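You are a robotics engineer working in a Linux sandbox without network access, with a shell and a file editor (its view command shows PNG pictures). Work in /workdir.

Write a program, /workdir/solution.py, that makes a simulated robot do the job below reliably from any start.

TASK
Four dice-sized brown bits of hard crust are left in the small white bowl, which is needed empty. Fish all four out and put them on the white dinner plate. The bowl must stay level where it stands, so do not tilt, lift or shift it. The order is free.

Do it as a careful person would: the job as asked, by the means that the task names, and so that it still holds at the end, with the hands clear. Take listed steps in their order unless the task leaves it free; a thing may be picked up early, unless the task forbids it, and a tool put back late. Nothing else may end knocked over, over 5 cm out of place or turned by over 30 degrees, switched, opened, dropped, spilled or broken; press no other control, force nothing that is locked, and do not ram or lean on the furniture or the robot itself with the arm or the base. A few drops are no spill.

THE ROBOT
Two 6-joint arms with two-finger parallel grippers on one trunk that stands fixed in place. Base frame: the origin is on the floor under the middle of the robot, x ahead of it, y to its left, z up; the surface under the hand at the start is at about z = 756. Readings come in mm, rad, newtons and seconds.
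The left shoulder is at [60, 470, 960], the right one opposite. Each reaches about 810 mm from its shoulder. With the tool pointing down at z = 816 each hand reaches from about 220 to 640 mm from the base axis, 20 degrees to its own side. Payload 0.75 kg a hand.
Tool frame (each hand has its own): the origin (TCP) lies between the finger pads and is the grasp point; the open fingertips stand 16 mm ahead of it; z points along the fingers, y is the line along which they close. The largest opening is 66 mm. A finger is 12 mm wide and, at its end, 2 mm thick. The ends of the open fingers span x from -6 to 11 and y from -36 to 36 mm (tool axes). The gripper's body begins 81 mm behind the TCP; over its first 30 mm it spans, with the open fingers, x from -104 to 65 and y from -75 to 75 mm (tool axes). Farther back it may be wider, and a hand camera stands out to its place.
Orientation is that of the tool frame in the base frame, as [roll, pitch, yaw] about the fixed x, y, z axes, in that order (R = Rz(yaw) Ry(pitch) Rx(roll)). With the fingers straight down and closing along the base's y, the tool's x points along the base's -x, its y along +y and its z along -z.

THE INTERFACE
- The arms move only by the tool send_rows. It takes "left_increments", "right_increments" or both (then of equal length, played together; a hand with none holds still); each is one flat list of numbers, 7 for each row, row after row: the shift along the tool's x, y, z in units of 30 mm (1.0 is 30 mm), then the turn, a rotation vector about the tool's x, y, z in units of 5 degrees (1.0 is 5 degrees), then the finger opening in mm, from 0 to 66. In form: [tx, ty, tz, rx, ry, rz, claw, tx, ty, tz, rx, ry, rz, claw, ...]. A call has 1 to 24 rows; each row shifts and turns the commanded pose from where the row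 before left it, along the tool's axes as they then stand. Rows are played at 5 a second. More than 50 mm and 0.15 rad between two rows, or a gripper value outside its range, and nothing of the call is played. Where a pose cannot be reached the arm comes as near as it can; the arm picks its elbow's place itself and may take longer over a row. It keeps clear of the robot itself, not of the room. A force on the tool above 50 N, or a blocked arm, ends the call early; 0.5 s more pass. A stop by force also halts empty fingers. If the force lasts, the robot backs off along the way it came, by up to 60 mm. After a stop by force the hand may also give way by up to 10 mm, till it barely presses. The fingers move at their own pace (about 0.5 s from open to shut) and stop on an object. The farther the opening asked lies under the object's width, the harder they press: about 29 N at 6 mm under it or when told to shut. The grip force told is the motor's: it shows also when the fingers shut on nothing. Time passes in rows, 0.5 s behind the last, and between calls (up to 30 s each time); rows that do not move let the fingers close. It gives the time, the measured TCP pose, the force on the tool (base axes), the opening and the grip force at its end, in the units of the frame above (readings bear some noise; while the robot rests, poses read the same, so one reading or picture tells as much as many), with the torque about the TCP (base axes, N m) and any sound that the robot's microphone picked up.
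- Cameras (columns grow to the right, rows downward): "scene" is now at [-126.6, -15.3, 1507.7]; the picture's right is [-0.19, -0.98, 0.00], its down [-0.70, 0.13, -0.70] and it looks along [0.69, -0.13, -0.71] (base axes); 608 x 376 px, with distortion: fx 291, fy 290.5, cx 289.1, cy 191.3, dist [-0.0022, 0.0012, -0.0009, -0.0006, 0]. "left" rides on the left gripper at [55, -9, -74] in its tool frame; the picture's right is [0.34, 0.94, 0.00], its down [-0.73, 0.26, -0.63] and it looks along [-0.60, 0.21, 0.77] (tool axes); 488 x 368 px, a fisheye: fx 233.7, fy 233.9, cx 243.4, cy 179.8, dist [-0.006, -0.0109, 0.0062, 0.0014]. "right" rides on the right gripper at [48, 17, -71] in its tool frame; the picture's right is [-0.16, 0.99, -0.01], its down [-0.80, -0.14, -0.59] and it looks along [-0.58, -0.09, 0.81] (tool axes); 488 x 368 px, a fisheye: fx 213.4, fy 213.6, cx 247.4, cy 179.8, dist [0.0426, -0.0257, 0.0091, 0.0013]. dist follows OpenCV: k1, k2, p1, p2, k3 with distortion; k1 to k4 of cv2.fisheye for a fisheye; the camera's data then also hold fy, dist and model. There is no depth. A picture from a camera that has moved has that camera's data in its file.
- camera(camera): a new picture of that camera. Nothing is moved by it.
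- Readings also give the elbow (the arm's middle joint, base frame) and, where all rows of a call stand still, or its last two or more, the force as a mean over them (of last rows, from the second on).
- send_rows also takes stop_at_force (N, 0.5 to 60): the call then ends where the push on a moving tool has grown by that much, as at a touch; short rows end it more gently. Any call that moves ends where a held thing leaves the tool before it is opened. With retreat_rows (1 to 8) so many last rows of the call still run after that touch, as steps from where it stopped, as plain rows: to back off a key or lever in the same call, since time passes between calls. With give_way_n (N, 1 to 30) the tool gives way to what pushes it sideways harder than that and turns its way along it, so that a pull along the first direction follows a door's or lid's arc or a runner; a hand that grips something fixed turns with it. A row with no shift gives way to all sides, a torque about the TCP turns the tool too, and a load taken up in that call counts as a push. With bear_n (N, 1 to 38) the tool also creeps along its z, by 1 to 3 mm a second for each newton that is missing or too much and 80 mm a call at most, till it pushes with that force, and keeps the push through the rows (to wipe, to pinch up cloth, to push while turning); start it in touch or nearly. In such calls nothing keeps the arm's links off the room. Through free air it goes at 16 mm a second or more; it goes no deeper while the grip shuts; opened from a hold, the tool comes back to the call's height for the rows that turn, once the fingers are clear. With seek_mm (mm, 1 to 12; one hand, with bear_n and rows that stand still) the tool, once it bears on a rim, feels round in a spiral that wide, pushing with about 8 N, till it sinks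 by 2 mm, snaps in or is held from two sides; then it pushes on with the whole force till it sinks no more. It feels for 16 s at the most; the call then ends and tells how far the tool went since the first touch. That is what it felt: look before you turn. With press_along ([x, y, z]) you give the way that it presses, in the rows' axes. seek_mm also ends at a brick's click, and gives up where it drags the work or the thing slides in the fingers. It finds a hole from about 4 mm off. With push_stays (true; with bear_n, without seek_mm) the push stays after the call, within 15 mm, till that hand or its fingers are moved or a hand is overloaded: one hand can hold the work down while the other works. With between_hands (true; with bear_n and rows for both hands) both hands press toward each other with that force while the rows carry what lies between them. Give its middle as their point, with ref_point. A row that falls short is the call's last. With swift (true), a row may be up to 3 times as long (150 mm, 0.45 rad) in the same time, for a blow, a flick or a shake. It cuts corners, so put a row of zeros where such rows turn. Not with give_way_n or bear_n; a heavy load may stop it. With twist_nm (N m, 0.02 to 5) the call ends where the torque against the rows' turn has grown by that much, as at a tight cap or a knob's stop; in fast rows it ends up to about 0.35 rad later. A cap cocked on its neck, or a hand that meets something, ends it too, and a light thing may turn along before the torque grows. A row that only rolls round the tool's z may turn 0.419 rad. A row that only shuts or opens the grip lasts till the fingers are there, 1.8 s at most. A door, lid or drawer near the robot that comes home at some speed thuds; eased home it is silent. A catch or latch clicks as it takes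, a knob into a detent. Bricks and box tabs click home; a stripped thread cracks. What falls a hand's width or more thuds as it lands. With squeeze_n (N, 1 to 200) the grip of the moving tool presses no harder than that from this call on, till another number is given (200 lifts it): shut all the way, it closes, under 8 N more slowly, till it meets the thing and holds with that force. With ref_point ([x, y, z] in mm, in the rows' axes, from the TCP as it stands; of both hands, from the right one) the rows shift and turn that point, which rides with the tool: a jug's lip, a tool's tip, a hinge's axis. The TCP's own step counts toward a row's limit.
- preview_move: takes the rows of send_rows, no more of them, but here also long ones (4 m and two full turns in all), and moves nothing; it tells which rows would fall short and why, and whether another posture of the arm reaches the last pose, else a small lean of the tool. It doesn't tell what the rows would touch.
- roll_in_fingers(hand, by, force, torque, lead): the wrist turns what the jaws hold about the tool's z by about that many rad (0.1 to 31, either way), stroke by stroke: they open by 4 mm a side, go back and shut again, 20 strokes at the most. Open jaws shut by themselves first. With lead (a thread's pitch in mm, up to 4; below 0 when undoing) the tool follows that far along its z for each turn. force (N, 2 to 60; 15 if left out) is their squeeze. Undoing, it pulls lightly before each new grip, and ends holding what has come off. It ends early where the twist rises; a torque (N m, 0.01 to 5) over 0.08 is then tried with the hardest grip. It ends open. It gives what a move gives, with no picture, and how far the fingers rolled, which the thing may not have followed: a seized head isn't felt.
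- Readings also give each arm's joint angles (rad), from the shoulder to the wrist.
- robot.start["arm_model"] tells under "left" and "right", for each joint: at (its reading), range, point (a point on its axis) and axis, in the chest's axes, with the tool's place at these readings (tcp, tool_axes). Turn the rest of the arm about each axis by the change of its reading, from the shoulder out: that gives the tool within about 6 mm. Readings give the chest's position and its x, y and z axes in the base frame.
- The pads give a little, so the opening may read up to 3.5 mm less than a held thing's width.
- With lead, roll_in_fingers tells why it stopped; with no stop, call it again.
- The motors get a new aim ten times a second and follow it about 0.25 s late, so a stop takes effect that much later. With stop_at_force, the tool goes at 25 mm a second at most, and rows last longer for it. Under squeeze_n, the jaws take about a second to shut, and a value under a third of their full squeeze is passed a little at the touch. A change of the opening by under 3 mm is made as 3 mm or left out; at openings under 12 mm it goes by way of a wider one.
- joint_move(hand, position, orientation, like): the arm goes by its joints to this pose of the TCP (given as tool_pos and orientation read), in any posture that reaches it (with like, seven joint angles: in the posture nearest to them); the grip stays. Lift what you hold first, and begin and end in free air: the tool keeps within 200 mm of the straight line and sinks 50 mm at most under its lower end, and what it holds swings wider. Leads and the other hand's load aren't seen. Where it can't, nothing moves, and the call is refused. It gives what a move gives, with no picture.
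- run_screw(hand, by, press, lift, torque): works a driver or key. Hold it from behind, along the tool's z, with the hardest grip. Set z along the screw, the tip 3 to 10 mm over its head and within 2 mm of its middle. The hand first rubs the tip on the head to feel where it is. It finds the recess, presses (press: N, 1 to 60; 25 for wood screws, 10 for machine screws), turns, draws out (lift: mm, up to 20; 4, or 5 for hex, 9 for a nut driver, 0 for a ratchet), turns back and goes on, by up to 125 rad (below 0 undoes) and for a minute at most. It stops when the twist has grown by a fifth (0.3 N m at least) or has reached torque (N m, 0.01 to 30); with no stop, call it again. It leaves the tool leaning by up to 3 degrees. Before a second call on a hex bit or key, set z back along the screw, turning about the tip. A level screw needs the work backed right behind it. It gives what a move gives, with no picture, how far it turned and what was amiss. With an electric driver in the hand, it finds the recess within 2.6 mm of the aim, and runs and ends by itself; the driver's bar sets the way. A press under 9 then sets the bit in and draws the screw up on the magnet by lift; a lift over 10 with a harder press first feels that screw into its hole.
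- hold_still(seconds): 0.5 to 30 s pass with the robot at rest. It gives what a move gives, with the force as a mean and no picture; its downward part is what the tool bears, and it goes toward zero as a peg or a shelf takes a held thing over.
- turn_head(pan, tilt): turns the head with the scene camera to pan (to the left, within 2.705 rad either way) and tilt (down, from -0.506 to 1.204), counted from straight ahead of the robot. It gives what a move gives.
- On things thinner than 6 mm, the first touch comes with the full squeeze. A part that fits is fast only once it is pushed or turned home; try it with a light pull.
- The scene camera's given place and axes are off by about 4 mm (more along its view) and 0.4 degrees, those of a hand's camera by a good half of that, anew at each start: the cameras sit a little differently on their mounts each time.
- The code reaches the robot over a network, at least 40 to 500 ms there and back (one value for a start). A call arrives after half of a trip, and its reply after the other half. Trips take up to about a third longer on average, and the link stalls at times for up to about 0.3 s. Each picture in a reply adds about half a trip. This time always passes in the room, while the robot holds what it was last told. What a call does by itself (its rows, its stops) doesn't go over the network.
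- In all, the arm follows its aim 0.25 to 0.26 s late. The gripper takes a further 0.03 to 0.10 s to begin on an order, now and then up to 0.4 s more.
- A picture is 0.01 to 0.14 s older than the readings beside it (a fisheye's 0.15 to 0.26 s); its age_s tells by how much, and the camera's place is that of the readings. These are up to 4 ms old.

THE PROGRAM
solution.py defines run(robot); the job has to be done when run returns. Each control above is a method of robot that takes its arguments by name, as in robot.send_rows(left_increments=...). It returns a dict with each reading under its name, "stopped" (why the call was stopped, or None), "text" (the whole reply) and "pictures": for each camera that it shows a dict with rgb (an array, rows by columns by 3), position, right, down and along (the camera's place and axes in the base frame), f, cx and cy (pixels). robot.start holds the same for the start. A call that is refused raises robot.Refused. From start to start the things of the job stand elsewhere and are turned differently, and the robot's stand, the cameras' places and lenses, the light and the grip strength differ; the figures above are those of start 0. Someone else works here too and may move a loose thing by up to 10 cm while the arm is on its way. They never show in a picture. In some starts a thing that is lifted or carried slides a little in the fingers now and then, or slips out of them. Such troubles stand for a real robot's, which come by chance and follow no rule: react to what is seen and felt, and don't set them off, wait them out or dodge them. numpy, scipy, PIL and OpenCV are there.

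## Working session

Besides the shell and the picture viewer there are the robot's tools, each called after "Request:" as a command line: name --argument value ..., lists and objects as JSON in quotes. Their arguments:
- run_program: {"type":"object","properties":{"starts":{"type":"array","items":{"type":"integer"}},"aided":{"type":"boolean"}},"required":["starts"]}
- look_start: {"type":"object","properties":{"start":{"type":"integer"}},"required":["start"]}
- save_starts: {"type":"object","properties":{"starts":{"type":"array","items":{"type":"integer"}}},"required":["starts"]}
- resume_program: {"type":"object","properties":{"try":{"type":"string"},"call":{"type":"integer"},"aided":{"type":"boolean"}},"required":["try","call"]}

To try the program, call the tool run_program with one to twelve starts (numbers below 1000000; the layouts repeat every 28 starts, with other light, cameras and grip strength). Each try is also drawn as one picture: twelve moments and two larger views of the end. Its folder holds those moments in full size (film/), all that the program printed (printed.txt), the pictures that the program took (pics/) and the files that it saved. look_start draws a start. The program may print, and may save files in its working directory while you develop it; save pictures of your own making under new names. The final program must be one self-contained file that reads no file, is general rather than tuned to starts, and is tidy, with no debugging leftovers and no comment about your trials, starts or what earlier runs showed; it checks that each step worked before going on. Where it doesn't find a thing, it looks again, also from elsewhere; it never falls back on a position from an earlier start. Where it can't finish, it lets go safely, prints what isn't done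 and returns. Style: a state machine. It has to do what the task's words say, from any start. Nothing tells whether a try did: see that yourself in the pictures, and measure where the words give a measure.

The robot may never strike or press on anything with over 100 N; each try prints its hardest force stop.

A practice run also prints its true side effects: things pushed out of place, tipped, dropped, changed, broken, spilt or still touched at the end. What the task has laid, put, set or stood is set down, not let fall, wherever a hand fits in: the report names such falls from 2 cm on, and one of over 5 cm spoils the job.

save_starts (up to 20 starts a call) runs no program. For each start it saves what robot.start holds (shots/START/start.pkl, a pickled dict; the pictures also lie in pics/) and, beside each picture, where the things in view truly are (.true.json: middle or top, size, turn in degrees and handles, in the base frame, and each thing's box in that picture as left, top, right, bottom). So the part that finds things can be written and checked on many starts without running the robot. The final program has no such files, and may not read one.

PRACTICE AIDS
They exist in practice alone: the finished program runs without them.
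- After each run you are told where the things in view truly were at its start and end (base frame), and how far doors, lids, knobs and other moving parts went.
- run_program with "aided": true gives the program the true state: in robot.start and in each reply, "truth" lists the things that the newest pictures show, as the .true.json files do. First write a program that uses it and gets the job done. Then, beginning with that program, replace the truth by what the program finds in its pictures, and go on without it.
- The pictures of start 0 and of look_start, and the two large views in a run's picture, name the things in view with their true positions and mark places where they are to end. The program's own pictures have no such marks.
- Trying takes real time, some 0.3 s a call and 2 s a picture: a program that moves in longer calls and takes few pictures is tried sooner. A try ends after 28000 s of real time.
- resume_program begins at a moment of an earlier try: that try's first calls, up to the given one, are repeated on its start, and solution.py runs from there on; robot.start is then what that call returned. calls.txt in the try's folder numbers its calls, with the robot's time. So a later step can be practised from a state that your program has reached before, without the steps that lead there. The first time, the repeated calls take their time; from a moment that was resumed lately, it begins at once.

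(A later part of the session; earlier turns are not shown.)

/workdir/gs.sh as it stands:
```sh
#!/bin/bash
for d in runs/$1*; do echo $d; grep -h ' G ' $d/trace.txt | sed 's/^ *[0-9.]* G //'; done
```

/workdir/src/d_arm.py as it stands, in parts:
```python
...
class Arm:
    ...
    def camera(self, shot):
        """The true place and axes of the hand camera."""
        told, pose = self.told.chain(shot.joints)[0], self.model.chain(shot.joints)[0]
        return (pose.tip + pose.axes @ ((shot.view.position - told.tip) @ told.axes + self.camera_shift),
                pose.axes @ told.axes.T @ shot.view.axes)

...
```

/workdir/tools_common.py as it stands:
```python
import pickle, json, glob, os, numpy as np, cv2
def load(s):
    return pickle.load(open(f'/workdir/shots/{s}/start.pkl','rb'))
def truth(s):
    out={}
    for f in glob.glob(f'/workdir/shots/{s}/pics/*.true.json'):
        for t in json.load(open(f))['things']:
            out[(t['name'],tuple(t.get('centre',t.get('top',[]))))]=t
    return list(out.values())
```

View /workdir/runs/053_start48/film.png

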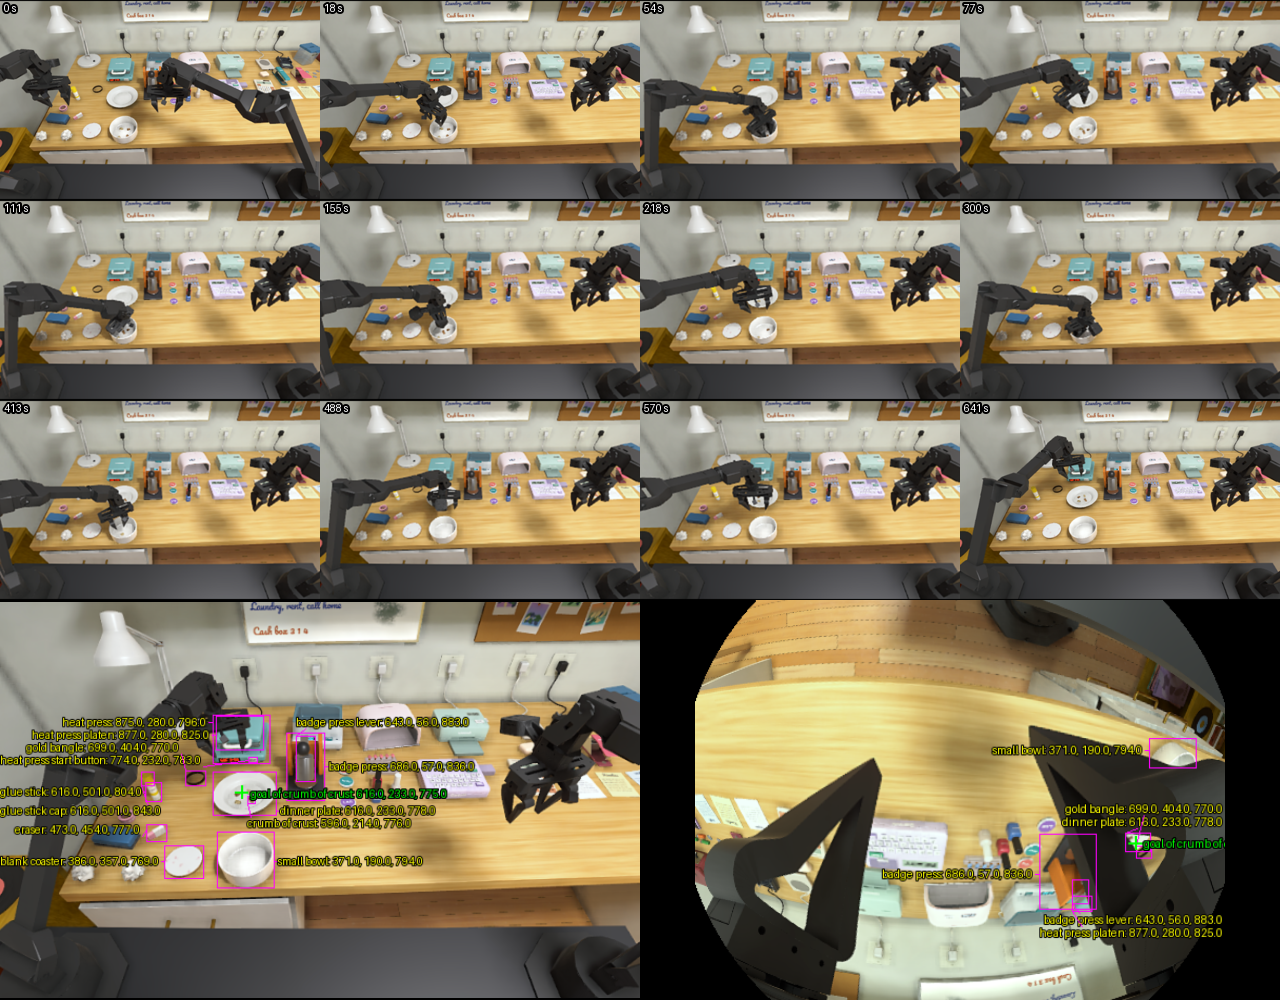

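```bash
cd /workdir && cat src/d_arm.py src/e_plan.py; ls runs/053_start48; grep -n -i "force\|left the tool" runs/053_start48/calls.txt | cut -c1-250 | head -20
```

```text
# ---------------------------------------------------------------- the arm

class Interrupted(Exception):
    """A move ended early or could not be made."""


class Kinematics:
    """The arm's links, at first as the robot describes them."""

    def __init__(self, start, side):
        model = start["arm_model"][side]
        chest, chest_axes = np.array(start["chest position"]), np.array(start["chest axes"])
        self.zero = np.array(model["at"])[JOINTS]
        self.limits = np.array(model["range"])[JOINTS]
        self.points = np.array(model["point"])[JOINTS] @ chest_axes + chest
        self.directions = np.array(model["axis"])[JOINTS] @ chest_axes
        self.directions /= length(self.directions)[:, None]
        self.axes = Rotation.from_matrix((np.array(model["tool_axes"]) @ chest_axes).T).as_matrix()
        self.tip = np.array(model["tcp"]) @ chest_axes + chest + self.axes @ TIP
        stretched, points, _ = self.chain(np.array([0, 0, LEAST_ELBOW_BEND, 0, 0, 0]))
        self.shoulder = at_height(points[0, :2], points[1, 2])
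        self.reach = length(points[4] - self.shoulder)
        self.hand_length = length(stretched.tip - points[4])

    def chain(self, joints):
        rotation, shift, points, directions = np.eye(3), np.zeros(3), [], []
        steps = turn(self.directions * (joints - self.zero)[:, None])
        for point, direction, step in zip(self.points, self.directions, steps):
            points.append(rotation @ point + shift)
            directions.append(rotation @ direction)
            shift = shift + rotation @ (point - step @ point)
            rotation = rotation @ step
        return Pose(rotation @ self.tip + shift, rotation @ self.axes), np.array(points), np.array(directions)

    def solve(self, goal, joints):
        """Joint angles for a pose, near the given ones."""
        for _ in range(40):
            pose, points, directions = self.chain(joints)
            error = np.r_[goal.tip - pose.tip, turn_vector(goal.axes @ pose.axes.T)]
            jacobian = np.c_[np.cross(directions, pose.tip - points), directions].T
            change = np.linalg.lstsq(jacobian, error, rcond=None)[0]
            size = np.abs(change).max()
            joints = np.clip(joints + change * 0.4 / max(size, 0.4), *self.limits.T)
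            if size < 1e-5:
                return joints
        raise Interrupted("out of reach")

    def levers(self, joints):
        """How far the fingertips move for a turn of each joint."""
        pose, points, directions = self.chain(joints)
        return np.cross(directions, pose.tip - points)

    def correct(self, joints, tilt):
        """Shifts the joints' zeros so that the hand leans by tilt more about its fingertips at these readings."""
        pose = self.chain(joints)[0]
        self.zero[:5] -= (self.solve(Pose(pose.tip, leaning(tilt) @ pose.axes), joints) - joints)[:5]

    def outward(self, xy):
        return bearing(xy - self.shoulder[:2])

    def overreach(self, pose):
        wrist = pose.tip - self.hand_length * pose.axes[..., 2]
        return length(wrist - self.shoulder) - self.reach

    def within_reach(self, pose, ahead=0.0):
        """The pose leant toward the shoulder as far as the arm's length asks, about a point ahead of the tips."""
        pivot, inward = pose.tip + ahead * pose.axes[:, 2], -unit(self.outward(pose.xy))
        for _ in range(16):
            excess = min(self.overreach(pose) / (self.hand_length + ahead), 0.1)
            if excess < 0.001:
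                break
            axes = leaning(excess * inward) @ pose.axes
            pose = Pose(pivot - ahead * axes[:, 2], axes)
        return pose

    def upright(self, xy, z, heading, ahead=0.0):
        outward = self.outward(xy)
        heading = outward + np.clip(wrap(heading - outward), -MOST_ROLL, MOST_ROLL)
        return self.within_reach(Pose(at_height(xy, z), pointing_down(heading)), ahead)

    def roll(self, pose):
        return wrap(pose.heading - self.outward(pose.xy))

    def line(self, start, goal, parts):
        """Poses on the straight way, turning the way round that keeps the wrist off its stop."""
        first, last = (np.r_[pose.tip, self.roll(pose), pose.lean] for pose in (start, goal))
        way = first + np.outer(parts, last - first)
        return Pose(way[:, :3], pointing_down(self.outward(way[:, :2]) + way[:, 3], way[:, 4:]))


class Friction:
    """Where the joints come to rest: at aim + lag turning forward, at aim + lag + play turning back.

    Both figures are refined from the readings by a small Kalman filter for each joint.
    """

    def __init__(self, model):
        self.model = model
        self.figures = np.array([[-3.3, 6.6], [-6, 43], [-11, 17], [-3, 6], [-3, 12], [-2.5, 5]]) / 1000
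        spread = np.array([[3, 2], [6, 8], [7, 5], [3, 2], [4, 3], [3, 2]]) / 1000
        self.doubt = np.array([np.diag(row ** 2) for row in spread])

    def weights(self, joints, direction):
        wrist = self.model.chain(joints)[1][4]
        load = np.ones(6)
        load[SHOULDER] = 0.15 + 0.85 * length(wrist[:2] - self.model.shoulder[:2]) / 520
        return np.c_[np.ones(6), load * (1 - direction) / 2]

    def lag(self, joints, direction):
        return (self.weights(joints, direction) * self.figures).sum(1)

    def learn(self, joints, direction, surprise):
        weights = self.weights(joints, direction)
        for i in np.flatnonzero(direction):
            self.doubt[i] += np.diag([0.4 * JITTER[i], 0.2 * JITTER[i]]) ** 2
            link = self.doubt[i] @ weights[i]
            variance = weights[i] @ link + JITTER[i] ** 2
            limit = 3 * np.sqrt(variance)
            self.figures[i] += link / variance * np.clip(surprise[i], -limit, limit)
            self.doubt[i] -= np.outer(link, link) / variance


@dataclass
class Shot:
    """A hand camera's picture as it is told, with the readings that go with it."""
    view: View
    joints: np.ndarray
    opening: float


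class Arm:
    """One arm with its gripper and camera. told is the arm as the robot takes it to be, model as it is."""

    def __init__(self, robot, side):
        self.robot, self.side = robot, side
        self.told, self.model = Kinematics(robot.start, side), Kinematics(robot.start, side)
        self.model.limits[ELBOW, 0] = LEAST_ELBOW_BEND / 2
        self.friction = Friction(self.told)
        self.joints, self.opening, self.grip_force = self.read(robot.start)
        self.aim, self.aim_lost = self.joints.copy(), np.zeros(6, bool)
        self.direction = np.zeros(6)
        self.pressed = 0.0
        self.claw = WIDE_OPEN
        self.camera_shift, self.evidence = np.zeros(3), 0.0

    def read(self, reply):
        axes = Rotation.from_euler("xyz", reply[f"{self.side}_orientation"]).as_matrix()
        pose = Pose(np.array(reply[f"{self.side}_tool_pos"]) + axes @ TIP, axes)
        joints = self.told.solve(pose, np.array(reply[f"{self.side}_joint angles"])[JOINTS])
        return joints, reply[f"{self.side}_opening"], reply[f"{self.side}_grip_force"]

    @property
    def pose(self):
        return self.model.chain(self.joints)[0]

    @property
    def pinching(self):
        return self.claw in (SIDE_PINCH, END_PINCH)

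    @property
    def holding(self):
        return self.pinching and self.opening > self.claw + 0.3 and self.grip_force > 1

    def shoot(self):
        shot = Shot(View(self.robot.camera(camera=self.side)["pictures"][self.side]), self.joints, self.opening)
        if not self.pinching:
            self.refine_mount(shot)
        return shot

    def refine_mount(self, shot):
        """Where the fingers show in the pictures tells how the camera sits on its mount."""
        view, told = copy(shot.view), self.told.chain(shot.joints)[0]
        sight, shifts = told.tip - view.position, disc(np.zeros(2), 20, 1.0)
        advances, evidence = np.outer(np.arange(-10, 15, 1.5), sight / length(sight)), []
        for advance in advances:
            view.position = shot.view.position + advance
            evidence.append(finger_evidence(view, told, shot.opening, shifts))
        self.evidence += np.maximum(evidence, 0) ** 2
        along, across = np.unravel_index(np.argmax(self.evidence), self.evidence.shape)
        view.position = shot.view.position + advances[along]
        sideways = view.pixel_size(told.tip) * view.axes[:, :2] @ shifts[across]
        self.camera_shift = (advances[along] - sideways) @ told.axes

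    def camera(self, shot):
        """The true place and axes of the hand camera."""
        told, pose = self.told.chain(shot.joints)[0], self.model.chain(shot.joints)[0]
        return (pose.tip + pose.axes @ ((shot.view.position - told.tip) @ told.axes + self.camera_shift),
                pose.axes @ told.axes.T @ shot.view.axes)

    def develop(self, shot):
        view = copy(shot.view)
        view.position, view.axes = self.camera(shot)
        fingers = finger_mask(view, self.model.chain(shot.joints)[0], shot.opening)
        view.hidden = cv2.dilate(np.maximum(view.hidden, fingers), round_kernel(3))
        return view

    def look(self):
        return self.develop(self.shoot())

    def play(self, aims, rest=0, **options):
        rows, last = [], self.told.chain(self.aim)[0]
        for aim in aims:
            first, goal = last, self.told.chain(aim)[0]
            parts = int(max(length(goal.tip - first.tip) / 45, first.angle_to(goal) / 0.145)) + 1
            for part in range(1, parts + 1):
                pose = first.toward(goal, part / parts)
                shift = last.axes.T @ (pose.tip - last.tip - (pose.axes - last.axes) @ TIP)
                rows.append([*shift / 30, *np.degrees(turn_vector(last.axes.T @ pose.axes)) / 5, self.claw])
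                last = pose
            self.aim = aim.copy()
        rows += [[0] * 6 + [self.claw]] * rest
        for first in range(0, len(rows), 24):
            numbers = [float(value) for row in rows[first:first + 24] for value in row]
            try:
                reply = self.robot.send_rows(**{f"{self.side}_increments": numbers}, **options)
                self.joints, self.opening, self.grip_force = self.read(reply)
                trouble = reply["stopped"] or next((key for key in reply if "out of reach" in key), None)
            except self.robot.Refused as refusal:
                trouble = f"refused: {refusal}"
            if trouble:
                self.aim, self.aim_lost[:], self.direction[:] = self.joints.copy(), True, 0
                raise Interrupted(trouble)

    def follow(self, path, rest, free):
        """Runs through a list of joint angles; free says that nothing can be touched on the way."""
        direction, turned_at, lag, aims = np.zeros(6), self.joints, self.joints - self.aim, []
        for joints in path:
            moves = np.abs(joints - turned_at) > 0.4 * JITTER
            direction = np.where(moves, np.sign(joints - turned_at), direction)
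            turned_at = np.where(moves, joints, turned_at)
            lag = np.where(direction != 0, self.friction.lag(joints, direction), lag)
            aims.append(joints - lag)
        self.play(aims, rest)
        self.direction = np.where(direction != 0, direction, self.direction)
        if free:
            surprise = self.joints - self.aim - self.friction.lag(self.joints, direction)
            found = self.aim_lost & (direction != 0)
            self.aim[found] += surprise[found]
            self.aim_lost &= ~found
            self.friction.learn(self.joints, direction * ~found, surprise)

    def move(self, goal, speed=120.0, rest=0, free=True, ceiling=None):
        """Goes straight to a pose; ceiling gives for each place the height to stay under."""
        model, start, joints, path = self.model, self.pose, self.joints, []
        angle = np.hypot(model.roll(goal) - model.roll(start), 2 * length(goal.lean - start.lean))
        count = int(5 * max(length(goal.tip - start.tip) / speed, angle / 0.6)) + 1
        for pose in model.line(start, goal, (1 - np.cos(np.pi * np.arange(1, count + 1) / count)) / 2):
            pose = model.within_reach(pose.at(min(pose.z, ceiling(pose.xy))) if ceiling else pose)
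            joints = model.solve(pose, joints)
            path.append(joints)
        self.follow(path, rest, free)

    def rise(self, z, speed=120.0):
        if self.pose.z < z - 5:
            self.move(self.model.within_reach(self.pose.at(z)), speed)

    def grip(self, opening, gently=True):
        self.claw = float(min(opening, WIDE_OPEN))
        self.play([], rest=1, squeeze_n=SQUEEZE if gently else 200)

    def nudge(self, lift, strain, xy=None):
        """A small step: the shoulder lifts the fingertips, the wrist steers them to xy, the elbow rests.

        strain says how far the shoulder's friction is taken up: 1 is about to rise, -1 about to sink.
        """
        levers, change, direction = self.model.levers(self.joints), np.zeros(6), self.direction.copy()
        change[SHOULDER] = lift / levers[SHOULDER, 2]
        direction[[SHOULDER, ELBOW]] = strain * np.sign(levers[SHOULDER, 2]), 0
        direction[WRIST] = 0
        if xy is not None:
            miss = xy - self.pose.xy
            for joint, angle in zip(WRIST, np.linalg.lstsq(levers[WRIST, :2].T, miss, rcond=0.2)[0]):
                if abs(angle) > JITTER[joint]:
                    change[joint], direction[joint] = 0.7 * angle, np.sign(angle)
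        slack = self.friction.lag(self.joints, self.direction) - self.friction.lag(self.joints, direction)
        self.direction = direction
        self.play([self.aim + change + slack])

    def creep_down(self, goal, known=False):
        """Steps down to a floor that is known or only expected to be at the goal, steering while clear of it.

        A floor shows in that the hand is held up for longer than the shoulder's friction explains.
        """
        levers = self.model.levers(self.joints)
        xy = goal.xy + 2 * levers[SHOULDER, :2] / levers[SHOULDER, 2]
        step = 1.4 * max(1, abs(levers[SHOULDER, 2]) / 440) ** 2
        stalls, moving = 0, False
        self.nudge(0, -1, None if known else xy)
        while self.pose.z > goal.z - 20:
            before = self.joints
            self.nudge(-step, -1, xy if self.pose.z > goal.z + 3 and not (stalls or known) else None)
            sunk = (levers[:, 2] * (before - self.joints))[[SHOULDER, ELBOW]].sum()
            stalls = 0 if sunk > 0.35 * step else stalls + 1
            moving |= not stalls
            if stalls >= (2 if moving else 4) or known and self.pose.z < goal.z + 0.4:
                self.pressed = min(stalls, 2) * step
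                return
        raise Interrupted("no floor was felt")

    def lift_off(self, height):
        """Lifts the fingertips off what they touch with the shoulder alone, so that they do not scrape."""
        z = self.pose.z
        self.nudge(self.pressed + height, 0.6)
        self.pressed = 0.0
        for _ in range(12):
            if self.pose.z > z + height:
                break
            self.nudge(1.2 + height / 2, 0.6)
        self.direction[SHOULDER] = np.sign(self.direction[SHOULDER])

    def skimming(self, stroke):
        """Aims that sweep the fingertips along a floor, rising a little so as not to jam what they push."""
        count, movers = int(length(stroke) / 3.5) + 1, [SHOULDER, *WRIST]
        step, change, aims = at_height(stroke, 2.0) / count, np.zeros(6), []
        for _ in range(count):
            change[movers] += np.linalg.lstsq(self.model.levers(self.joints + change)[movers].T, step, rcond=0.08)[0]
            aims.append(self.aim + change)
        return aims


# ---------------------------------------------------------------- planning

def shortfall(value, wanted, scale):
    return (np.maximum(wanted - value, 0) / scale) ** 2


class Clutter:
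    """Bulky things beyond the bowl that stay dark in all pictures. They are taken to be tall."""
    HALF, STEP = 660.0, 6.0

    def __init__(self, views, bowl, plate, table):
        self.centre, self.top = (bowl.xy + plate.xy) / 2, table + TALL
        xy, eye = grid(self.centre, self.HALF, self.STEP), views[0].position
        light = np.max([sample(view.light, view.project(at_height(xy, table)), 255) for view in views], axis=0)
        dark = light < 0.5 * np.percentile(light[length(xy - self.centre) < 250], 70)
        dark &= (length(xy - eye[:2]) > length(bowl.xy - eye[:2]) + 20) & ~bowl.holds(xy) & ~plate.holds(xy)
        bulky = ndimage.binary_opening(dark, round_kernel(5))
        bulky[0, 0] = True
        self.distance = ndimage.distance_transform_edt(~bulky) * self.STEP
        # A part that overhangs can only be where the camera does not see through to something light.
        scales = 1 - np.linspace(0.6, 1, 5) * TALL / (eye[2] - table)
        aloft = np.min([scale * self.beside(eye[:2] + (xy - eye[:2]) / scale) for scale in scales], axis=0)
        self.distance = np.clip(aloft, self.distance - OVERHANG, self.distance)
        self.distance -= ndimage.distance_transform_edt(self.distance < 1) * self.STEP / 2

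    def beside(self, xy):
        return sample(self.distance, (xy - self.centre + self.HALF) / self.STEP)

    def clearance(self, points):
        return np.where(points[..., 2] > self.top, np.inf, self.beside(points[..., :2])).min(-1)


@dataclass
class Plan:
    """How to get at a bit: the pose with a fingertip on the floor, and the opening to come down with.

    With a stroke, the shut fingers rake the bit that far; without, they pinch it.
    """
    bit: Bit
    floor: float
    pose: Pose
    width: float
    opening: float
    stroke: np.ndarray | None
    cost: float
    slipped: bool = False

    @cached_property
    def pinch(self):
        return END_PINCH if abs(np.sin(self.pose.heading - self.bit.direction)) > 0.8 else SIDE_PINCH

    @property
    def snug(self):
        """The opening from which the pinch begins."""
        return max(1.15 * self.width, self.pinch + 8.1)

    def hang(self, axes):
        """How far the pinched bit reaches below the fingertips when the tool has these axes."""
        held = (at_height(self.bit.points, self.floor) - self.pose.tip) @ self.pose.axes
        return BIT_SAG - (held @ axes[2]).min()


class Planner:
    """Chooses poses in which the whole hand keeps clear of the dishes and the clutter."""

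    def __init__(self, arm, bowl, plate, clutter):
        self.arm, self.bowl, self.plate, self.clutter = arm, bowl, plate, clutter
        self.drags = np.zeros(2)

    def room(self, poses, opening):
        fingers, palm = poses.place(finger_edges(opening)), poses.place(palm_edges())
        gaps = [palm[..., 2].min(-1) - self.plate.rim]
        for dish in (self.bowl, self.plate):
            gaps += [dish.clearance(fingers, dish.holds(poses.xy)[..., None]),
                     dish.clearance(palm, False)]
        return np.min(gaps, axis=0)

    def headroom(self, poses):
        edges = palm_edges()[::2]
        return self.clutter.clearance(poses.place(np.concatenate([edges, edges - [0, 0, 45]])))

    def pose_cost(self, poses, headings, opening):
        model = self.arm.model
        room, headroom = self.room(poses, opening), self.headroom(poses)
        roll = wrap(headings - model.outward(poses.xy))
        cost = (shortfall(room, 6, 1.5) + shortfall(headroom, 45, 12) + 40 * (headroom < 18)
                + shortfall(-model.overreach(poses), 25, 20)
                + 0.25 * np.abs(roll - model.roll(self.arm.pose)))
        possible = (room > 1) & (headroom > -20) & (np.abs(roll) < MOST_ROLL) & (model.overreach(poses) < 1)
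        return np.where(possible, cost, np.inf)

    @staticmethod
    def tried(bit, heading, raking):
        """What it costs to repeat an attempt that left the bit at this place, or a hold that slipped."""
        cost = 0.0
        for plan in bit.attempts:
            if length(plan.bit.xy - bit.xy) < 14 and raking == (plan.stroke is not None):
                cost += 2 + 5 * np.cos(heading - plan.pose.heading) ** 2
            if plan.slipped and not raking:
                cost += 9 * np.cos(heading - bit.direction - plan.pose.heading + plan.bit.direction) ** 2
        return cost

    def choices(self, bit, others, heading, leans):
        """Place, width, opening, stroke and the cost at each lean, for all that can be done at this heading."""
        frame = unit(heading + np.array([0, np.pi / 2]))
        xy, width = bit.between_fingers(frame)

        def crowding(middle, half):
            return sum(shortfall(np.max(np.abs((other.points[::7] - middle) @ frame.T) - half, axis=1).min(), 4, 2)
                       for other in others)

        askew = abs(wrap(2 * (heading - bit.direction))) / 2
        by_sides = 10 * bit.stubby + (askew / 0.36) ** 2
        by_ends = 4.5 * (1 - bit.stubby) + ((np.pi / 2 - askew) / 0.24) ** 2
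        cost = (min(by_sides, by_ends) + self.tried(bit, heading, False)
                + (leans[:, 0] / (0.3 - 0.1 * askew)) ** 2 + (leans[:, 1] * (width + 9) / 1.6) ** 2)
        for spare in (13, 10, 7):
            opening = width + spare
            yield xy, width, opening, None, cost + shortfall(spare, 13, 4) + crowding(xy, [8, opening / 2 + 4])
        aside, inward = frame @ (self.bowl.xy - xy)
        if self.bowl.holds(xy) and abs(inward) > 16:
            push = np.sign(inward) * frame[1]
            cost = (RAKE_COST + 12 * max(self.drags @ push, 0) + (aside / 12) ** 2 + self.tried(bit, heading, True)
                    + (length(leans - [0, 0.25 * np.sign(inward)]) / 0.25) ** 2
                    + crowding(xy + inward * frame[1] / 2, [10, (abs(inward) + width) / 2]))
            for gap in (5.5, 3.0, 0.5, -2.0, -4.5):
                yield xy - (width / 2 + gap) * push, width, 0.0, abs(inward) * push, cost + shortfall(gap, 5.5, 3)

    def plan(self, bit, others, floor, stay=False):
        """The best way to get at the bit, or None; stay asks for one near the hand's present turn."""
        leans, best, least = disc(np.zeros(2), 0.62, 0.05), None, MOST_COST
        for heading in self.arm.pose.heading + np.radians(np.arange(-15, 16, 5) if stay else np.arange(0, 360, 10)):
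            axes = pointing_down(heading, leans @ unit(heading + np.array([0, np.pi / 2])))
            for xy, width, opening, stroke, cost in self.choices(bit, others, heading, leans):
                worth = cost < least
                if worth.any():
                    dip = (fingertips(opening) @ axes[worth, 2].T).min(0)
                    poses = Pose(at_height(xy + 0.9 * BIT_HEIGHT * axes[worth, :2, 2], floor - dip), axes[worth])
                    cost = cost[worth] + self.pose_cost(poses, heading, opening)
                    cost[self.arm.model.overreach(poses.at(floor + 28)) > 0] = np.inf
                    if cost.min() < least:
                        least = cost.min()
                        best = Plan(bit, floor, poses[np.argmin(cost)], width, opening, stroke, least)
        return best

    def best_plan(self, bits, floor):
        plans = [self.plan(bit, [other for other in bits if other is not bit], floor) for bit in bits]
        return min(filter(None, plans), key=lambda plan: plan.cost, default=None)

    def route(self, goal, lowest):
        """The poses to pass on the way to the goal: round the clutter if that will do, else over it."""
        model, start = self.arm.model, self.arm.pose
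        wanted = min(self.headroom(start), self.headroom(goal), 32) - 5
        across = unit(bearing(goal.xy - start.xy) + np.pi / 2)
        for z in np.linspace(lowest, self.clutter.top, 7):
            first, last = (model.within_reach(pose.at(max(z, pose.z))) for pose in (start, goal))
            middle = first.toward(last, 0.5)
            detours = [[model.upright(middle.xy + side * across, middle.z, end.heading)]
                       for side in (0, 35, -35, 70, -70) for end in (last, first)]
            for detour in [[]] + detours:
                way = [first, *detour, last]
                legs = (model.line(*leg, np.linspace(0, 1, 24)) for leg in zip(way, way[1:]))
                if all(self.headroom(leg).min() > wanted for leg in legs):
                    return way[int(z < start.z + 8):-1] + [last] * int(z > goal.z + 8) + [goal]
        raise Interrupted("no clear way")

    def placing(self, dish, taken):
        """A pose on the flat of a dish, away from the places that are taken; or None."""
        headings = self.arm.pose.heading + np.radians(np.arange(0, 360, 10))
        best, least = None, np.inf
        for xy in disc(dish.xy, 0.34 * dish.radius, 6.0):
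            lean = self.arm.model.upright(xy, dish.floor + 25, 0.0).lean
            poses = Pose(np.tile(at_height(xy, dish.floor), (len(headings), 1)), pointing_down(headings, lean))
            cost = (self.pose_cost(poses, headings, self.arm.opening) + (length(lean) / 0.3) ** 2
                    + ((length(xy - dish.xy) - 24) / 12) ** 2
                    + sum(shortfall(length(xy - other), 36, 4) for other in taken))
            if cost.min() < least:
                best, least = poses[np.argmin(cost)], cost.min()
        return best
calls.txt
film
film.png
pics
printed.txt
solution.py
```

```bash
cd /workdir && head -5 runs/053_start48/calls.txt | cut -c1-200; cat dev.py; cat gg.sh; cat lib.py | head -60
```

```text
1 0.2 s camera
2 3.3 s send_rows
3 7.1 s send_rows
4 7.3 s camera
5 8.8 s send_rows


# ---- development wrapper
import pickle, time
from copy import deepcopy
np.set_printoptions(suppress=True,linewidth=250,precision=1)
class Spy:
    def __init__(s,robot): s.r=robot; s.start=robot.start; s.Refused=robot.Refused; s.last=robot.start; s.LOG=[]; s.J=[]; s.state='-'; s.f=open('trace.txt','w'); s.job=None
    def say(s,*a): print('%6.1f'%s.last['clock'],*a,file=s.f,flush=True)
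    def __getattr__(s,n): return getattr(s.r,n)
    def send_rows(s,**k):
        s.last=s.r.send_rows(**k); r=s.last
        extra={k:v for k,v in r.items() if 'sound' in k or 'heard' in k or 'micro' in k}
        if r['stopped'] or extra: s.say('   !!',r['stopped'],extra)
        return r
    def camera(s,camera):
        r=s.r.camera(camera=camera); j=s.job; a=j.arm
        s.LOG.append(dict(tag=s.state,cam=camera,h=a.side,pic=r['pictures'][camera],truth=r.get('truth'),r=s.last,zero=a.model.zero.copy(),shift=a.camera_shift.copy(),bowl=j.bowl and deepcopy(vars(j.bowl)),plate=j.plate and deepcopy(vars(j.plate))))
        s.say('   pic',len(s.LOG)-1,camera); return r
def run(robot):
    spy=Spy(robot)
    def wrapm(cls,name,after):
        f=getattr(cls,name)
        def g(self,*a,**k):
            out=f(self,*a,**k); after(self,out,*a,**k); return out
        setattr(cls,name,g)
    def P(p): return f'{p.tip} h{np.degrees(p.heading):.0f} l{np.degrees(unit(p.heading+np.array([0,np.pi/2]))@p.lean)}'
    for st in State:
        if hasattr(Job,st.name.lower()):
            def mk(f,st):
                def g(self): spy.state=st.name; spy.say(st.name); return f(self)
                return g
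            setattr(Job,st.name.lower(),mk(getattr(Job,st.name.lower()),st))
    wrapm(Arm,'move',lambda s,o,g,*a,**k: spy.say('   move',P(g),'err',s.pose.tip-g.tip,'F',spy.last[s.side+'_force'],'o',s.opening))
    def pl(s,o,aims,rest=0,**k):
        import sys
        n=sys._getframe(2).f_code.co_name
        if n=='nudge': n=sys._getframe(3).f_code.co_name
        spy.J.append((s.side,n,s.aim.copy(),s.joints.copy(),len(aims),rest))
        T=spy.last.get('truth') or []; C=[t for t in T if 'crumb' in t['name']]; c=min(C,key=lambda t:length(s.pose.tip-t['centre']),default=None)
        if n!='follow' and (len(aims) or rest): spy.say('     ',n,s.pose.tip,spy.last[s.side+'_force'],c and (np.int32(c['centre']).tolist(),c['yaw'],c['tilt'],int(c['size'][0])),[t['centre'][:2] for t in T if t['name']=='small bowl'],'o',s.opening,spy.last[s.side+'_grip_force'])
    wrapm(Arm,'play',pl)
    wrapm(Job,'calibrate',lambda s,o,*a: spy.say('   calib',o,np.degrees(s.arm.told.zero-s.arm.model.zero),s.arm.camera_shift,s.bowl.xy,'R %.1f rim %.1f err %.2f'%(s.bowl.radius,s.bowl.rim,getattr(s,'error',-1))))
    wrapm(Job,'feel_floor',lambda s,o,*a,**k: spy.say('   felt',o and round(o,1)))
    wrapm(Planner,'plan',lambda s,g,b,*a,**k: spy.say('   plan',b.xy,g and f'{P(g.pose)} o{g.opening:.0f} a{np.degrees(abs(wrap(2*(g.pose.heading-b.direction)))/2):.0f} room {s.room(g.pose,g.opening):.1f} head {s.headroom(g.pose):.0f} ${g.cost:.1f}'))
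    def tt(n): return [t for t in (spy.last.get('truth') or []) if n in t['name']]
    S={}
    def B(): return next((np.array(t['centre'][:2]) for t in tt('small bowl')),None)
    def note(m):
        if 'm' in S:
            b=B()
            if b is not None and S['b'] is not None and length(b-S['b'])>0: m+='(%.0f)'%length(b-S['b'])
            S['m']+=m; S['b']=b if b is not None else S['b']
    def crumb(p): return min(tt('crumb'),key=lambda t:length(p.tip-t['centre']),default=None)
    def ff(s,o,p):
        a=s.arm; e=unit(p.heading+np.array([0,np.pi/2]))@(a.pose.xy-p.xy); note(f" f{o:+.0f} e{e[0]:.0f},{e[1]:.0f}")
    wrapm(Job,'feel_floor',ff)
    def dz(s): return f"{s.pose.z-S.get('z',0):+.1f}"
    def gp(s,o,opening,*a,**k):
        import sys
        c=crumb(s.pose)
        note(f" >{dz(s)} o{s.opening}"+(f" g{s.grip_force:.0f}" if s.grip_force>.6 else '')+(f" t{c['tilt']}" if c and c['tilt']>2 else ''))
    wrapm(Arm,'grip',gp)
    wrapm(Arm,'lift_off',lambda s,o,h: note(f" ^{dz(s)}"+(f" o{s.opening} g{s.grip_force:.0f}" if s.pinching else '')))
    def nd(s,o,*a):
        import sys
        if sys._getframe(2).f_code.co_name=='skim': note(f" {s.pose.z-S['z']:.0f}")
    wrapm(Arm,'nudge',nd)
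    ors=Arm.rise
    def rs(s,*a,**k):
        if spy.state=='RAKE' and crumb(s.pose) and B() is not None: note(f" z{dz(s)} s{length(s.pose.xy-spy.job.plan.pose.xy):.0f} r{length(crumb(s.pose)['centre'][:2]-B()):.0f} D{length(spy.job.planner.drags):.1f}")
        return ors(s,*a,**k)
    Arm.rise=rs
    def cd(s,o,*a,**k):
        if 'z' in S: note(f" v{dz(s)}")
        if 'm' in S: S['z']=s.pose.z
    wrapm(Arm,'creep_down',cd)
    def flush(out):
        if 'm' in S: note(f" ={spy.job.arm.opening}"); spy.say(S['m'],{State.CARRY:'ok',State.CHECK_BOWL:'raked'}.get(out,'FAIL'),'B%.0f'%length(S['b']-S['b0']) if S['b0'] is not None else ''); S.clear()
    od,og=Job.descend,Job.grasp
    ork=Job.rake
    def d2(self):
        p=self.plan.pose; c=crumb(p); l=np.degrees(unit(p.heading+np.array([0,np.pi/2]))@p.lean); out=None
        m=f"G {spy.last['clock']:.0f}s l{l[0]:.0f},{l[1]:.0f} w{self.plan.width:.0f}/{self.plan.opening:.0f} R{self.planner.room(p,self.plan.opening):.0f}"
        if c: m+=f" c{int(c['size'][0])}x{int(c['size'][1])} a{np.degrees(wrap(2*(p.heading-np.radians(c['yaw'])))/2):.0f}"
        m+=f" r{length(self.plan.bit.xy-self.bowl.xy):.0f} ${self.plan.cost:.0f}"
        S.update(m=m,b=B(),b0=B())
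        try: out=(od if self.plan.stroke is None else ork)(self); return out
        finally:
            if out is not State.GRASP: flush(out)
    def mk2(f):
        def g(self):
            out=None
            try: out=f(self); return out
            finally:
                if out is not State.LIFT: flush(out)
        return g
    Job.rake=d2
    Job.descend,Job.grasp,Job.lift=d2,mk2(og),mk2(Job.lift)
    G=globals(); fd,fb=find_dish,find_bits
    def fd2(v,d,*a,**k):
        o=fd(v,d,*a,**k); spy.say('   dish',o and f'{o.xy} R{o.radius:.1f} q{o.quality:.2f}'); return o
    def fb2(*a,**k):
        o=fb(*a,**k); spy.say('   bits',*[f'{b.xy}:{len(b.points)//4}' for b in o]); return o
    G['find_dish'],G['find_bits']=fd2,fb2
    try:
        spy.job=Job(spy); spy.job.run()
        bb=[t['centre'][:2] for l in spy.LOG for t in l['truth'] or [] if t['name']=='small bowl']
        print(' '.join(f'{k.name[:4]}{v}' for k,v in spy.job.visits.items() if k.name in('LOCATE','APPROACH','RAKE','GRASP','SET_DOWN','SEARCH')),'bowl %.0f'%length(np.subtract(bb[-1],bb[0])) if bb else '')
    finally:
        pickle.dump(dict(start=robot.start,log=spy.LOG,J=spy.J),open('log.pkl','wb'))
#!/bin/bash
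./gs.sh $1 | sed -E 's/ f[+-][0-9]+ e[-0-9,]+//; s/ \^[-+][0-9.]+//g; s/ >[-+][0-9.]+//g; s/\([0-2]\)//g; s/ R[0-9]+//' | cut -c1-150
import sys,pickle,glob,time
from sheet import sheet
from cam import dots,Cam
from tools_common import load,truth
exec(''.join(open(f).read() for f in sorted(glob.glob('/workdir/src/*.py'))))
np.set_printoptions(suppress=True,linewidth=200,precision=1)
def log(run): return pickle.load(open(f'/workdir/runs/{run}/log.pkl','rb'))
def tr(T,name): return [t for t in T if name in t['name']]
class FakeRobot:
    def __init__(s,st): s.start=st
def dish(d): return Dish(**{k:v for k,v in d.items() if k!='wall'})
def true_dishes(T):
    tb=tr(T,'small bowl')[0]; tp=tr(T,'dinner plate')[0]; z=tb['foot_top_z']
    return Dish(np.array(tb['centre'][:2]),tb['size'][0]/2,z[1],z[0]+4,.8),Dish(np.array(tp['centre'][:2]),tp['size'][0]/2,z[0]+24,z[0]+5,0)
def true_bit(t):
    g=grid([0,0],15,.5).reshape(-1,2); g=g[(abs(g[:,0])<t['size'][0]/2-1.2)&(abs(g[:,1])<t['size'][1]/2-1.2)]
    return Bit(g@unit(np.radians(t['yaw'])+np.array([0,np.pi/2]))+t['centre'][:2])
def view_of(D,i):
    l=D['log'][i]
    if l['cam']=='scene': return View(l['pic'])
    a=Arm(FakeRobot(D['start']),l['h']); a.camera_shift=l['shift']; q,o,_=a.read(l['r'])
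    if 'zero' in l: a.model.zero=l['zero']
    else: a.model.correct(q,l['tilt']@unit(a.model.outward(a.model.chain(q)[0].xy)+np.array([0,np.pi/2])))
    return a.develop(Shot(View(l['pic']),q,o))
```

```bash
cd /workdir && cat src/*.py dev.py > solution.py
```

```text
(no output)
```

Request:
run_program --starts '[48]' --aided true

```text
start 48: the program ran to its end; ended at 383 s after 315 calls; force stops 0; side effects: none; picture: runs/054_start48/film.png
truly, at the start (base frame, mm): crumb of crust middle [391.0, 171.0, 774.0], turned 114.0 degrees; dinner plate middle [616.0, 233.0, 778.0], turned -75.0 degrees; crumb of crust middle [394.0, 209.0, 774.0], turned 68.0 degrees; crumb of crust middle [348.0, 166.0, 774.0], turned 60.0 degrees; crumb of crust middle [342.0, 214.0, 774.0], turned 135.0 degrees; small bowl middle [372.0, 187.0, 794.0], turned 75.0 degrees; crumpled paper middle [346.0, 470.0, 789.0], turned 113.0 degrees; blank coaster middle [386.0, 357.0, 769.0], turned 102.0 degrees; eraser middle [473.0, 454.0, 777.0], turned -47.0 degrees; badge press lever middle [643.0, 56.0, 883.0], turned to -0.0 degrees (shut 0.0, open 21.0); badge blank middle [588.0, -67.0, 771.0], turned -88.0 degrees; crumpled paper middle [343.0, 592.0, 789.0], turned 92.0 degrees; whiteboard eraser middle [454.0, 556.0, 781.0], turned -98.0 degrees; nail polish cap middle [603.0, -149.0, 823.0], turned -88.0 degrees; nail polish bottle middle [603.0, -149.0, 789.0], turned -88.0 degrees; glue stick cap middle [616.0, 501.0, 843.0], turned -88.0 degrees
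truly, at the end (base frame, mm): crumb of crust middle [593.0, 214.0, 776.0], turned 20.0 degrees; dinner plate middle [616.0, 233.0, 778.0], turned -75.0 degrees; crumb of crust middle [623.0, 255.0, 776.0], turned 76.0 degrees; crumb of crust middle [589.0, 254.0, 776.0], turned 74.0 degrees; crumb of crust middle [642.0, 218.0, 776.0], turned 173.0 degrees; small bowl middle [374.0, 185.0, 794.0], turned 75.0 degrees; badge press lever middle [643.0, 56.0, 883.0], turned to -0.0 degrees (shut 0.0, open 21.0); heat press start button middle [774.0, 232.0, 783.0], slid to -0.0 (shut 0.0, open 2.0); badge press middle [686.0, 57.0, 836.0], turned -88.0 degrees; gold bangle middle [699.0, 404.0, 770.0], turned -88.0 degrees; glue stick cap middle [616.0, 501.0, 843.0], turned -88.0 degrees; glue stick middle [616.0, 501.0, 804.0], turned -88.0 degrees; eraser middle [473.0, 454.0, 777.0], turned -47.0 degrees; blank coaster middle [386.0, 357.0, 769.0], turned 102.0 degrees; heat press platen middle [877.0, 280.0, 825.0], turned to -0.0 degrees (shut 0.0, open 80.0); heat press middle [875.0, 280.0, 796.0], turned -88.0 degrees
truly, parts that move: badge press lever turns from 0 (shut) to 21 (open) degrees: -0 at the start, -0 to -0 on the way, -0 at the end; label maker delete button slides from 0 (shut) to 2 (open) mm: -0 at the start, -0 to -0 on the way, -0 at the end; desk top drawer slides from 0 (shut) to 447 (open) mm: 27.1 at the start, 27.1 to 27.1 on the way, 27.1 at the end; heat press start button slides from 0 (shut) to 2 (open) mm: -0 at the start, -0 to -0 on the way, -0 at the end; heat press platen turns from 0 (shut) to 80 (open) degrees: -0 at the start, -0 to -0 on the way, -0 at the end; label maker x key slides from 0 (shut) to 2 (open) mm: -0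 at the start, -0 to -0 on the way, -0 at the end; label maker z key slides from 0 (shut) to 2 (open) mm: -0 at the start, -0 to -0 on the way, -0 at the end
LIFT was interrupted: stopped in row 2 (left hand): the held thing left the tool; the commanded pose is now the measured one
LOCA1 APPR6 GRAS5 SET_4 RAKE1 bowl 3
```

```bash
cd /workdir && cat runs/053_start48/printed.txt | cut -c1-200; awk '{printf "%s:%s%s ", $1,$2, ($4=="camera"?"C":"")} END{print ""}' runs/053_start48/calls.txt | fold -w 4000 | head -3; awk 'NF>4' runs/053_start48/calls.txt | head; ls runs/053_start48/pics | head -5; ls runs/053_start48/pics | wc -l; cat callat.py
```

```text
LIFT was interrupted: stopped in row 6 (left hand): the held thing left the tool; the commanded pose is now the measured one
LIFT was interrupted: stopped in row 1 (left hand): the force on the tool passed its limit at 50 N (the readings are from after the stop); the commanded pose is now the measured one
CARRY was interrupted: stopped in row 8 (left hand): the held thing left the tool; the commanded pose is now the measured one
LIFT was interrupted: stopped in row 1 (left hand): the force on the tool passed its limit at 50 N (the readings are from after the stop); the commanded pose is now the measured one
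LIFT was interrupted: stopped in row 1 (left hand): the held thing left the tool; the commanded pose is now the measured one
1:0.2C 2:3.3 3:7.1 4:7.3C 5:8.8 6:10.0 7:13.0 8:13.3C 9:13.7C 10:15.4 11:18.2 12:18.4C 13:18.9C 14:21.1 15:21.3C 16:21.7C 17:23.8 18:24.1C 19:29.8 20:31.3 21:31.6C 22:33.4 23:34.5 24:36.4 25:36.6C 26:38.2 27:39.2 28:40.2 29:41.2 30:42.2 31:43.2 32:44.1 33:45.1 34:46.1 35:47.1 36:48.2 37:49.3 38:50.2 39:51.2 40:52.2 41:53.2 42:54.2 43:55.2 44:56.2 45:57.8 46:58.8 47:59.8 48:60.7 49:61.7 50:62.7 51:63.7 52:65.2 53:66.2 54:67.1 55:68.2 56:69.3 57:71.1 58:73.8 59:74.7 60:76.6 61:76.8C 62:80.0 63:81.5 64:81.8C 65:83.5 66:83.8C 67:85.5 68:86.7 69:88.5 70:88.8C 71:90.5 72:91.5 73:92.5 74:93.5 75:94.5 76:95.5 77:96.4 78:97.4 79:98.4 80:99.3 81:100.3 82:101.3 83:102.3 84:103.3 85:104.3 86:105.4 87:106.3 88:107.3 89:108.3 90:109.3 91:110.3 92:111.3 93:112.7 94:113.6 95:114.6 96:115.6 97:116.8 98:117.8 99:118.8 100:119.8 101:121.0 102:122.9 103:124.9 104:128.0 105:128.4C 106:129.9 107:130.2C 108:131.6 109:132.5 110:133.7 111:134.6 112:135.6 113:136.6 114:137.8 115:138.8 116:140.8 117:142.6 118:142.8C 119:145.9 120:146.2C 121:149.7 122:151.3 123:151.7C 124:153.4 125:154.7 126:156.5 127:156.8C 128:158.7 129:159.6 130:160.6 131:161.6 132:162.5 133:163.5 134:164.6 135:165.5 136:166.5 137:167.6 138:168.6 139:169.6 140:170.8 141:171.8 142:172.7 143:173.7 144:174.8 145:175.9 146:176.8 147:178.2 148:179.2 149:180.1 150:181.1 151:182.2 152:184.2 153:185.3 154:186.3 155:187.3 156:188.4 157:189.6 158:190.8 159:192.8 160:196.1 161:196.3C 162:197.8 163:198.0C 164:199.3 165:200.3 166:201.3 167:202.5 168:203.5 169:204.5 170:206.3 171:208.1 172:208.3C 173:211.4 174:211.7C 175:218.4 176:224.0 177:228.4 178:230.0 179:230.3C 180:232.1 181:233.3 182:235.1 183:235.3C 184:237.1 185:238.1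 186:239.1 187:240.1 188:241.1 189:242.1 190:243.1 191:244.1 192:245.1 193:246.3 194:247.3 195:248.3 196:249.3 197:250.2 198:251.4 199:252.6 200:253.6 201:254.6 202:255.9 203:256.9 204:258.0 205:259.0 206:260.2 207:261.9 208:264.0 209:267.4 210:267.7C 211:269.1 212:269.4C 213:270.7 214:271.7 215:272.6 216:273.6 217:274.8 218:275.8 219:276.8 220:277.8 221:279.8 222:281.6 223:281.8C 224:284.9 225:285.2C 226:288.6 227:290.2 228:290.5C 229:292.5 230:293.8 231:295.5 232:295.8C 233:297.4 234:298.4 235:299.4 236:300.3 237:301.3 238:302.2 239:303.2 240:304.2 241:305.2 242:305.5C 243:306.7 244:307.0C 245:308.2 246:308.5C 247:309.7 248:310.0C 249:311.3 250:311.6C 251:312.9 252:313.1C 253:314.3 254:314.6C 255:315.8 256:316.1C 257:317.3 258:317.6C 259:318.8 260:319.1C 261:320.3 262:320.6C 263:321.8 264:322.1C 265:323.3 266:323.6C 267:325.6 268:327.4 269:327.7C 270:332.6 271:334.2 272:334.5C 273:336.1 274:337.6 275:339.4 276:339.7C 277:341.5 278:342.4 279:343.4 280:344.4 281:345.4 282:346.4 283:347.4 284:348.4 285:349.6 286:350.6 287:351.6 288:352.9 289:353.9 290:354.9 291:356.2 292:357.6 293:358.8 294:360.7 295:362.7 296:363.0C 297:368.3 298:369.9 299:370.2C 300:372.1 301:373.2 302:375.0 303:375.3C 304:376.9 305:377.9 306:378.9 307:379.9 308:380.9 309:381.9 310:382.9 311:383.9 312:384.8 313:385.9 314:386.9 315:387.9 316:388.8 317:389.1C 318:390.4 319:390.6C 320:391.9 321:392.1C 322:393.4 323:393.6C 324:394.8 325:395.1C 326:396.4 327:396.8C 328:397.9 329:398.2C 330:399.4 331:399.7C 332:400.9 333:401.1C 334:402.3 335:402.6C 336:404.8 337:406.6 338:406.9C 339:408.5 340:410.0 341:410.3C 342:412.0 343:413.1 344:414.9 345:415.2C 346:417.0 347:418.0 348:418.9 349:419.9 350:421.1 351:422.0 352:423.0 353:424.0 354:425.0 355:426.0 356:426.9 357:428.0 358:428.9 359:430.0 360:431.0 361:432.0 362:433.0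 363:434.4 364:435.4 365:436.4 366:437.4 367:438.8 368:439.8 369:440.7 370:441.8 371:442.9 372:444.3 373:446.4 374:449.2 375:451.1 376:453.5 377:453.7C 378:456.8 379:457.0C 380:463.1 381:468.7 382:470.0 383:470.3C 384:473.0 385:473.2C 386:479.4 387:481.0 388:481.3C 389:486.2 390:487.4 391:487.7C 392:489.4 393:490.6 394:492.5 395:492.8C 396:494.6 397:495.6 398:496.6 399:497.6 400:498.5 401:499.5 402:500.5 403:501.6 404:502.6 405:503.6 406:505.0 407:506.0 408:507.1 409:508.1 410:509.0 411:510.0 412:511.2 4
13:512.2 414:513.1 415:514.2 416:516.2 417:518.4 418:518.8C 419:521.8 420:522.1C 421:527.5 422:527.8C 423:530.7 424:531.0C 425:535.0 426:536.7 427:536.9C 428:538.6 429:540.0 430:541.7 431:542.0C 432:543.8 433:544.7 434:545.7 435:546.7 436:547.6 437:548.6 438:549.6 439:550.6 440:551.8 441:552.8 442:553.8 443:554.8 444:555.8 445:556.9 446:557.9 447:559.5 448:560.5 449:561.4 450:563.2 451:565.1 452:566.3 453:568.3 454:570.3 455:570.6C 456:573.7 457:574.0C 458:579.4 459:579.7C 460:586.0 461:587.5 462:587.9C 463:589.5 464:590.7 465:592.5 466:592.7C 467:594.5 468:595.5 469:596.5 470:597.4 471:598.4 472:599.4 473:600.4 474:601.4 475:602.4 476:603.4 477:604.6 478:605.6 479:606.6 480:608.2 481:609.2 482:610.7 483:611.7 484:612.7 485:613.8 486:614.8 487:615.8 488:616.8 489:617.8 490:618.8 491:619.8 492:622.0 493:624.2 494:626.2 495:626.5C 496:628.6 497:628.9C 498:630.2 499:631.2 500:632.2 501:633.3 502:634.3 503:635.2 504:636.3 505:638.3 506:640.1 507:640.4C 
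000_left.json
000_left.png
000_right.json
000_right.png
000_scene.json
178
import sys,re
L=open(f'runs/{sys.argv[1]}/calls.txt').read().split('\n')
for t in map(float,sys.argv[2:]):
    for l in L:
        m=re.findall(r'[\d.]+',l)
        if len(m)>1 and float(m[1])>=t: print(t,l[:60]); break
```

```bash
cd /workdir && cat > solution.py <<'EOF'
def run(robot):
    s=robot.start
    print({k:v for k,v in s.items() if k in('clock','stopped','left_tool_pos','left_orientation','left_force','left_opening','left_grip_force','left_joint angles')})
    r=robot.camera(camera='left')
    print([(t['name'][:6],t['centre'],t.get('tilt')) for t in r.get('truth',[]) if 'crumb' in t['name'] or 'bowl' in t['name']])
EOF
```

```text
(no output)
```

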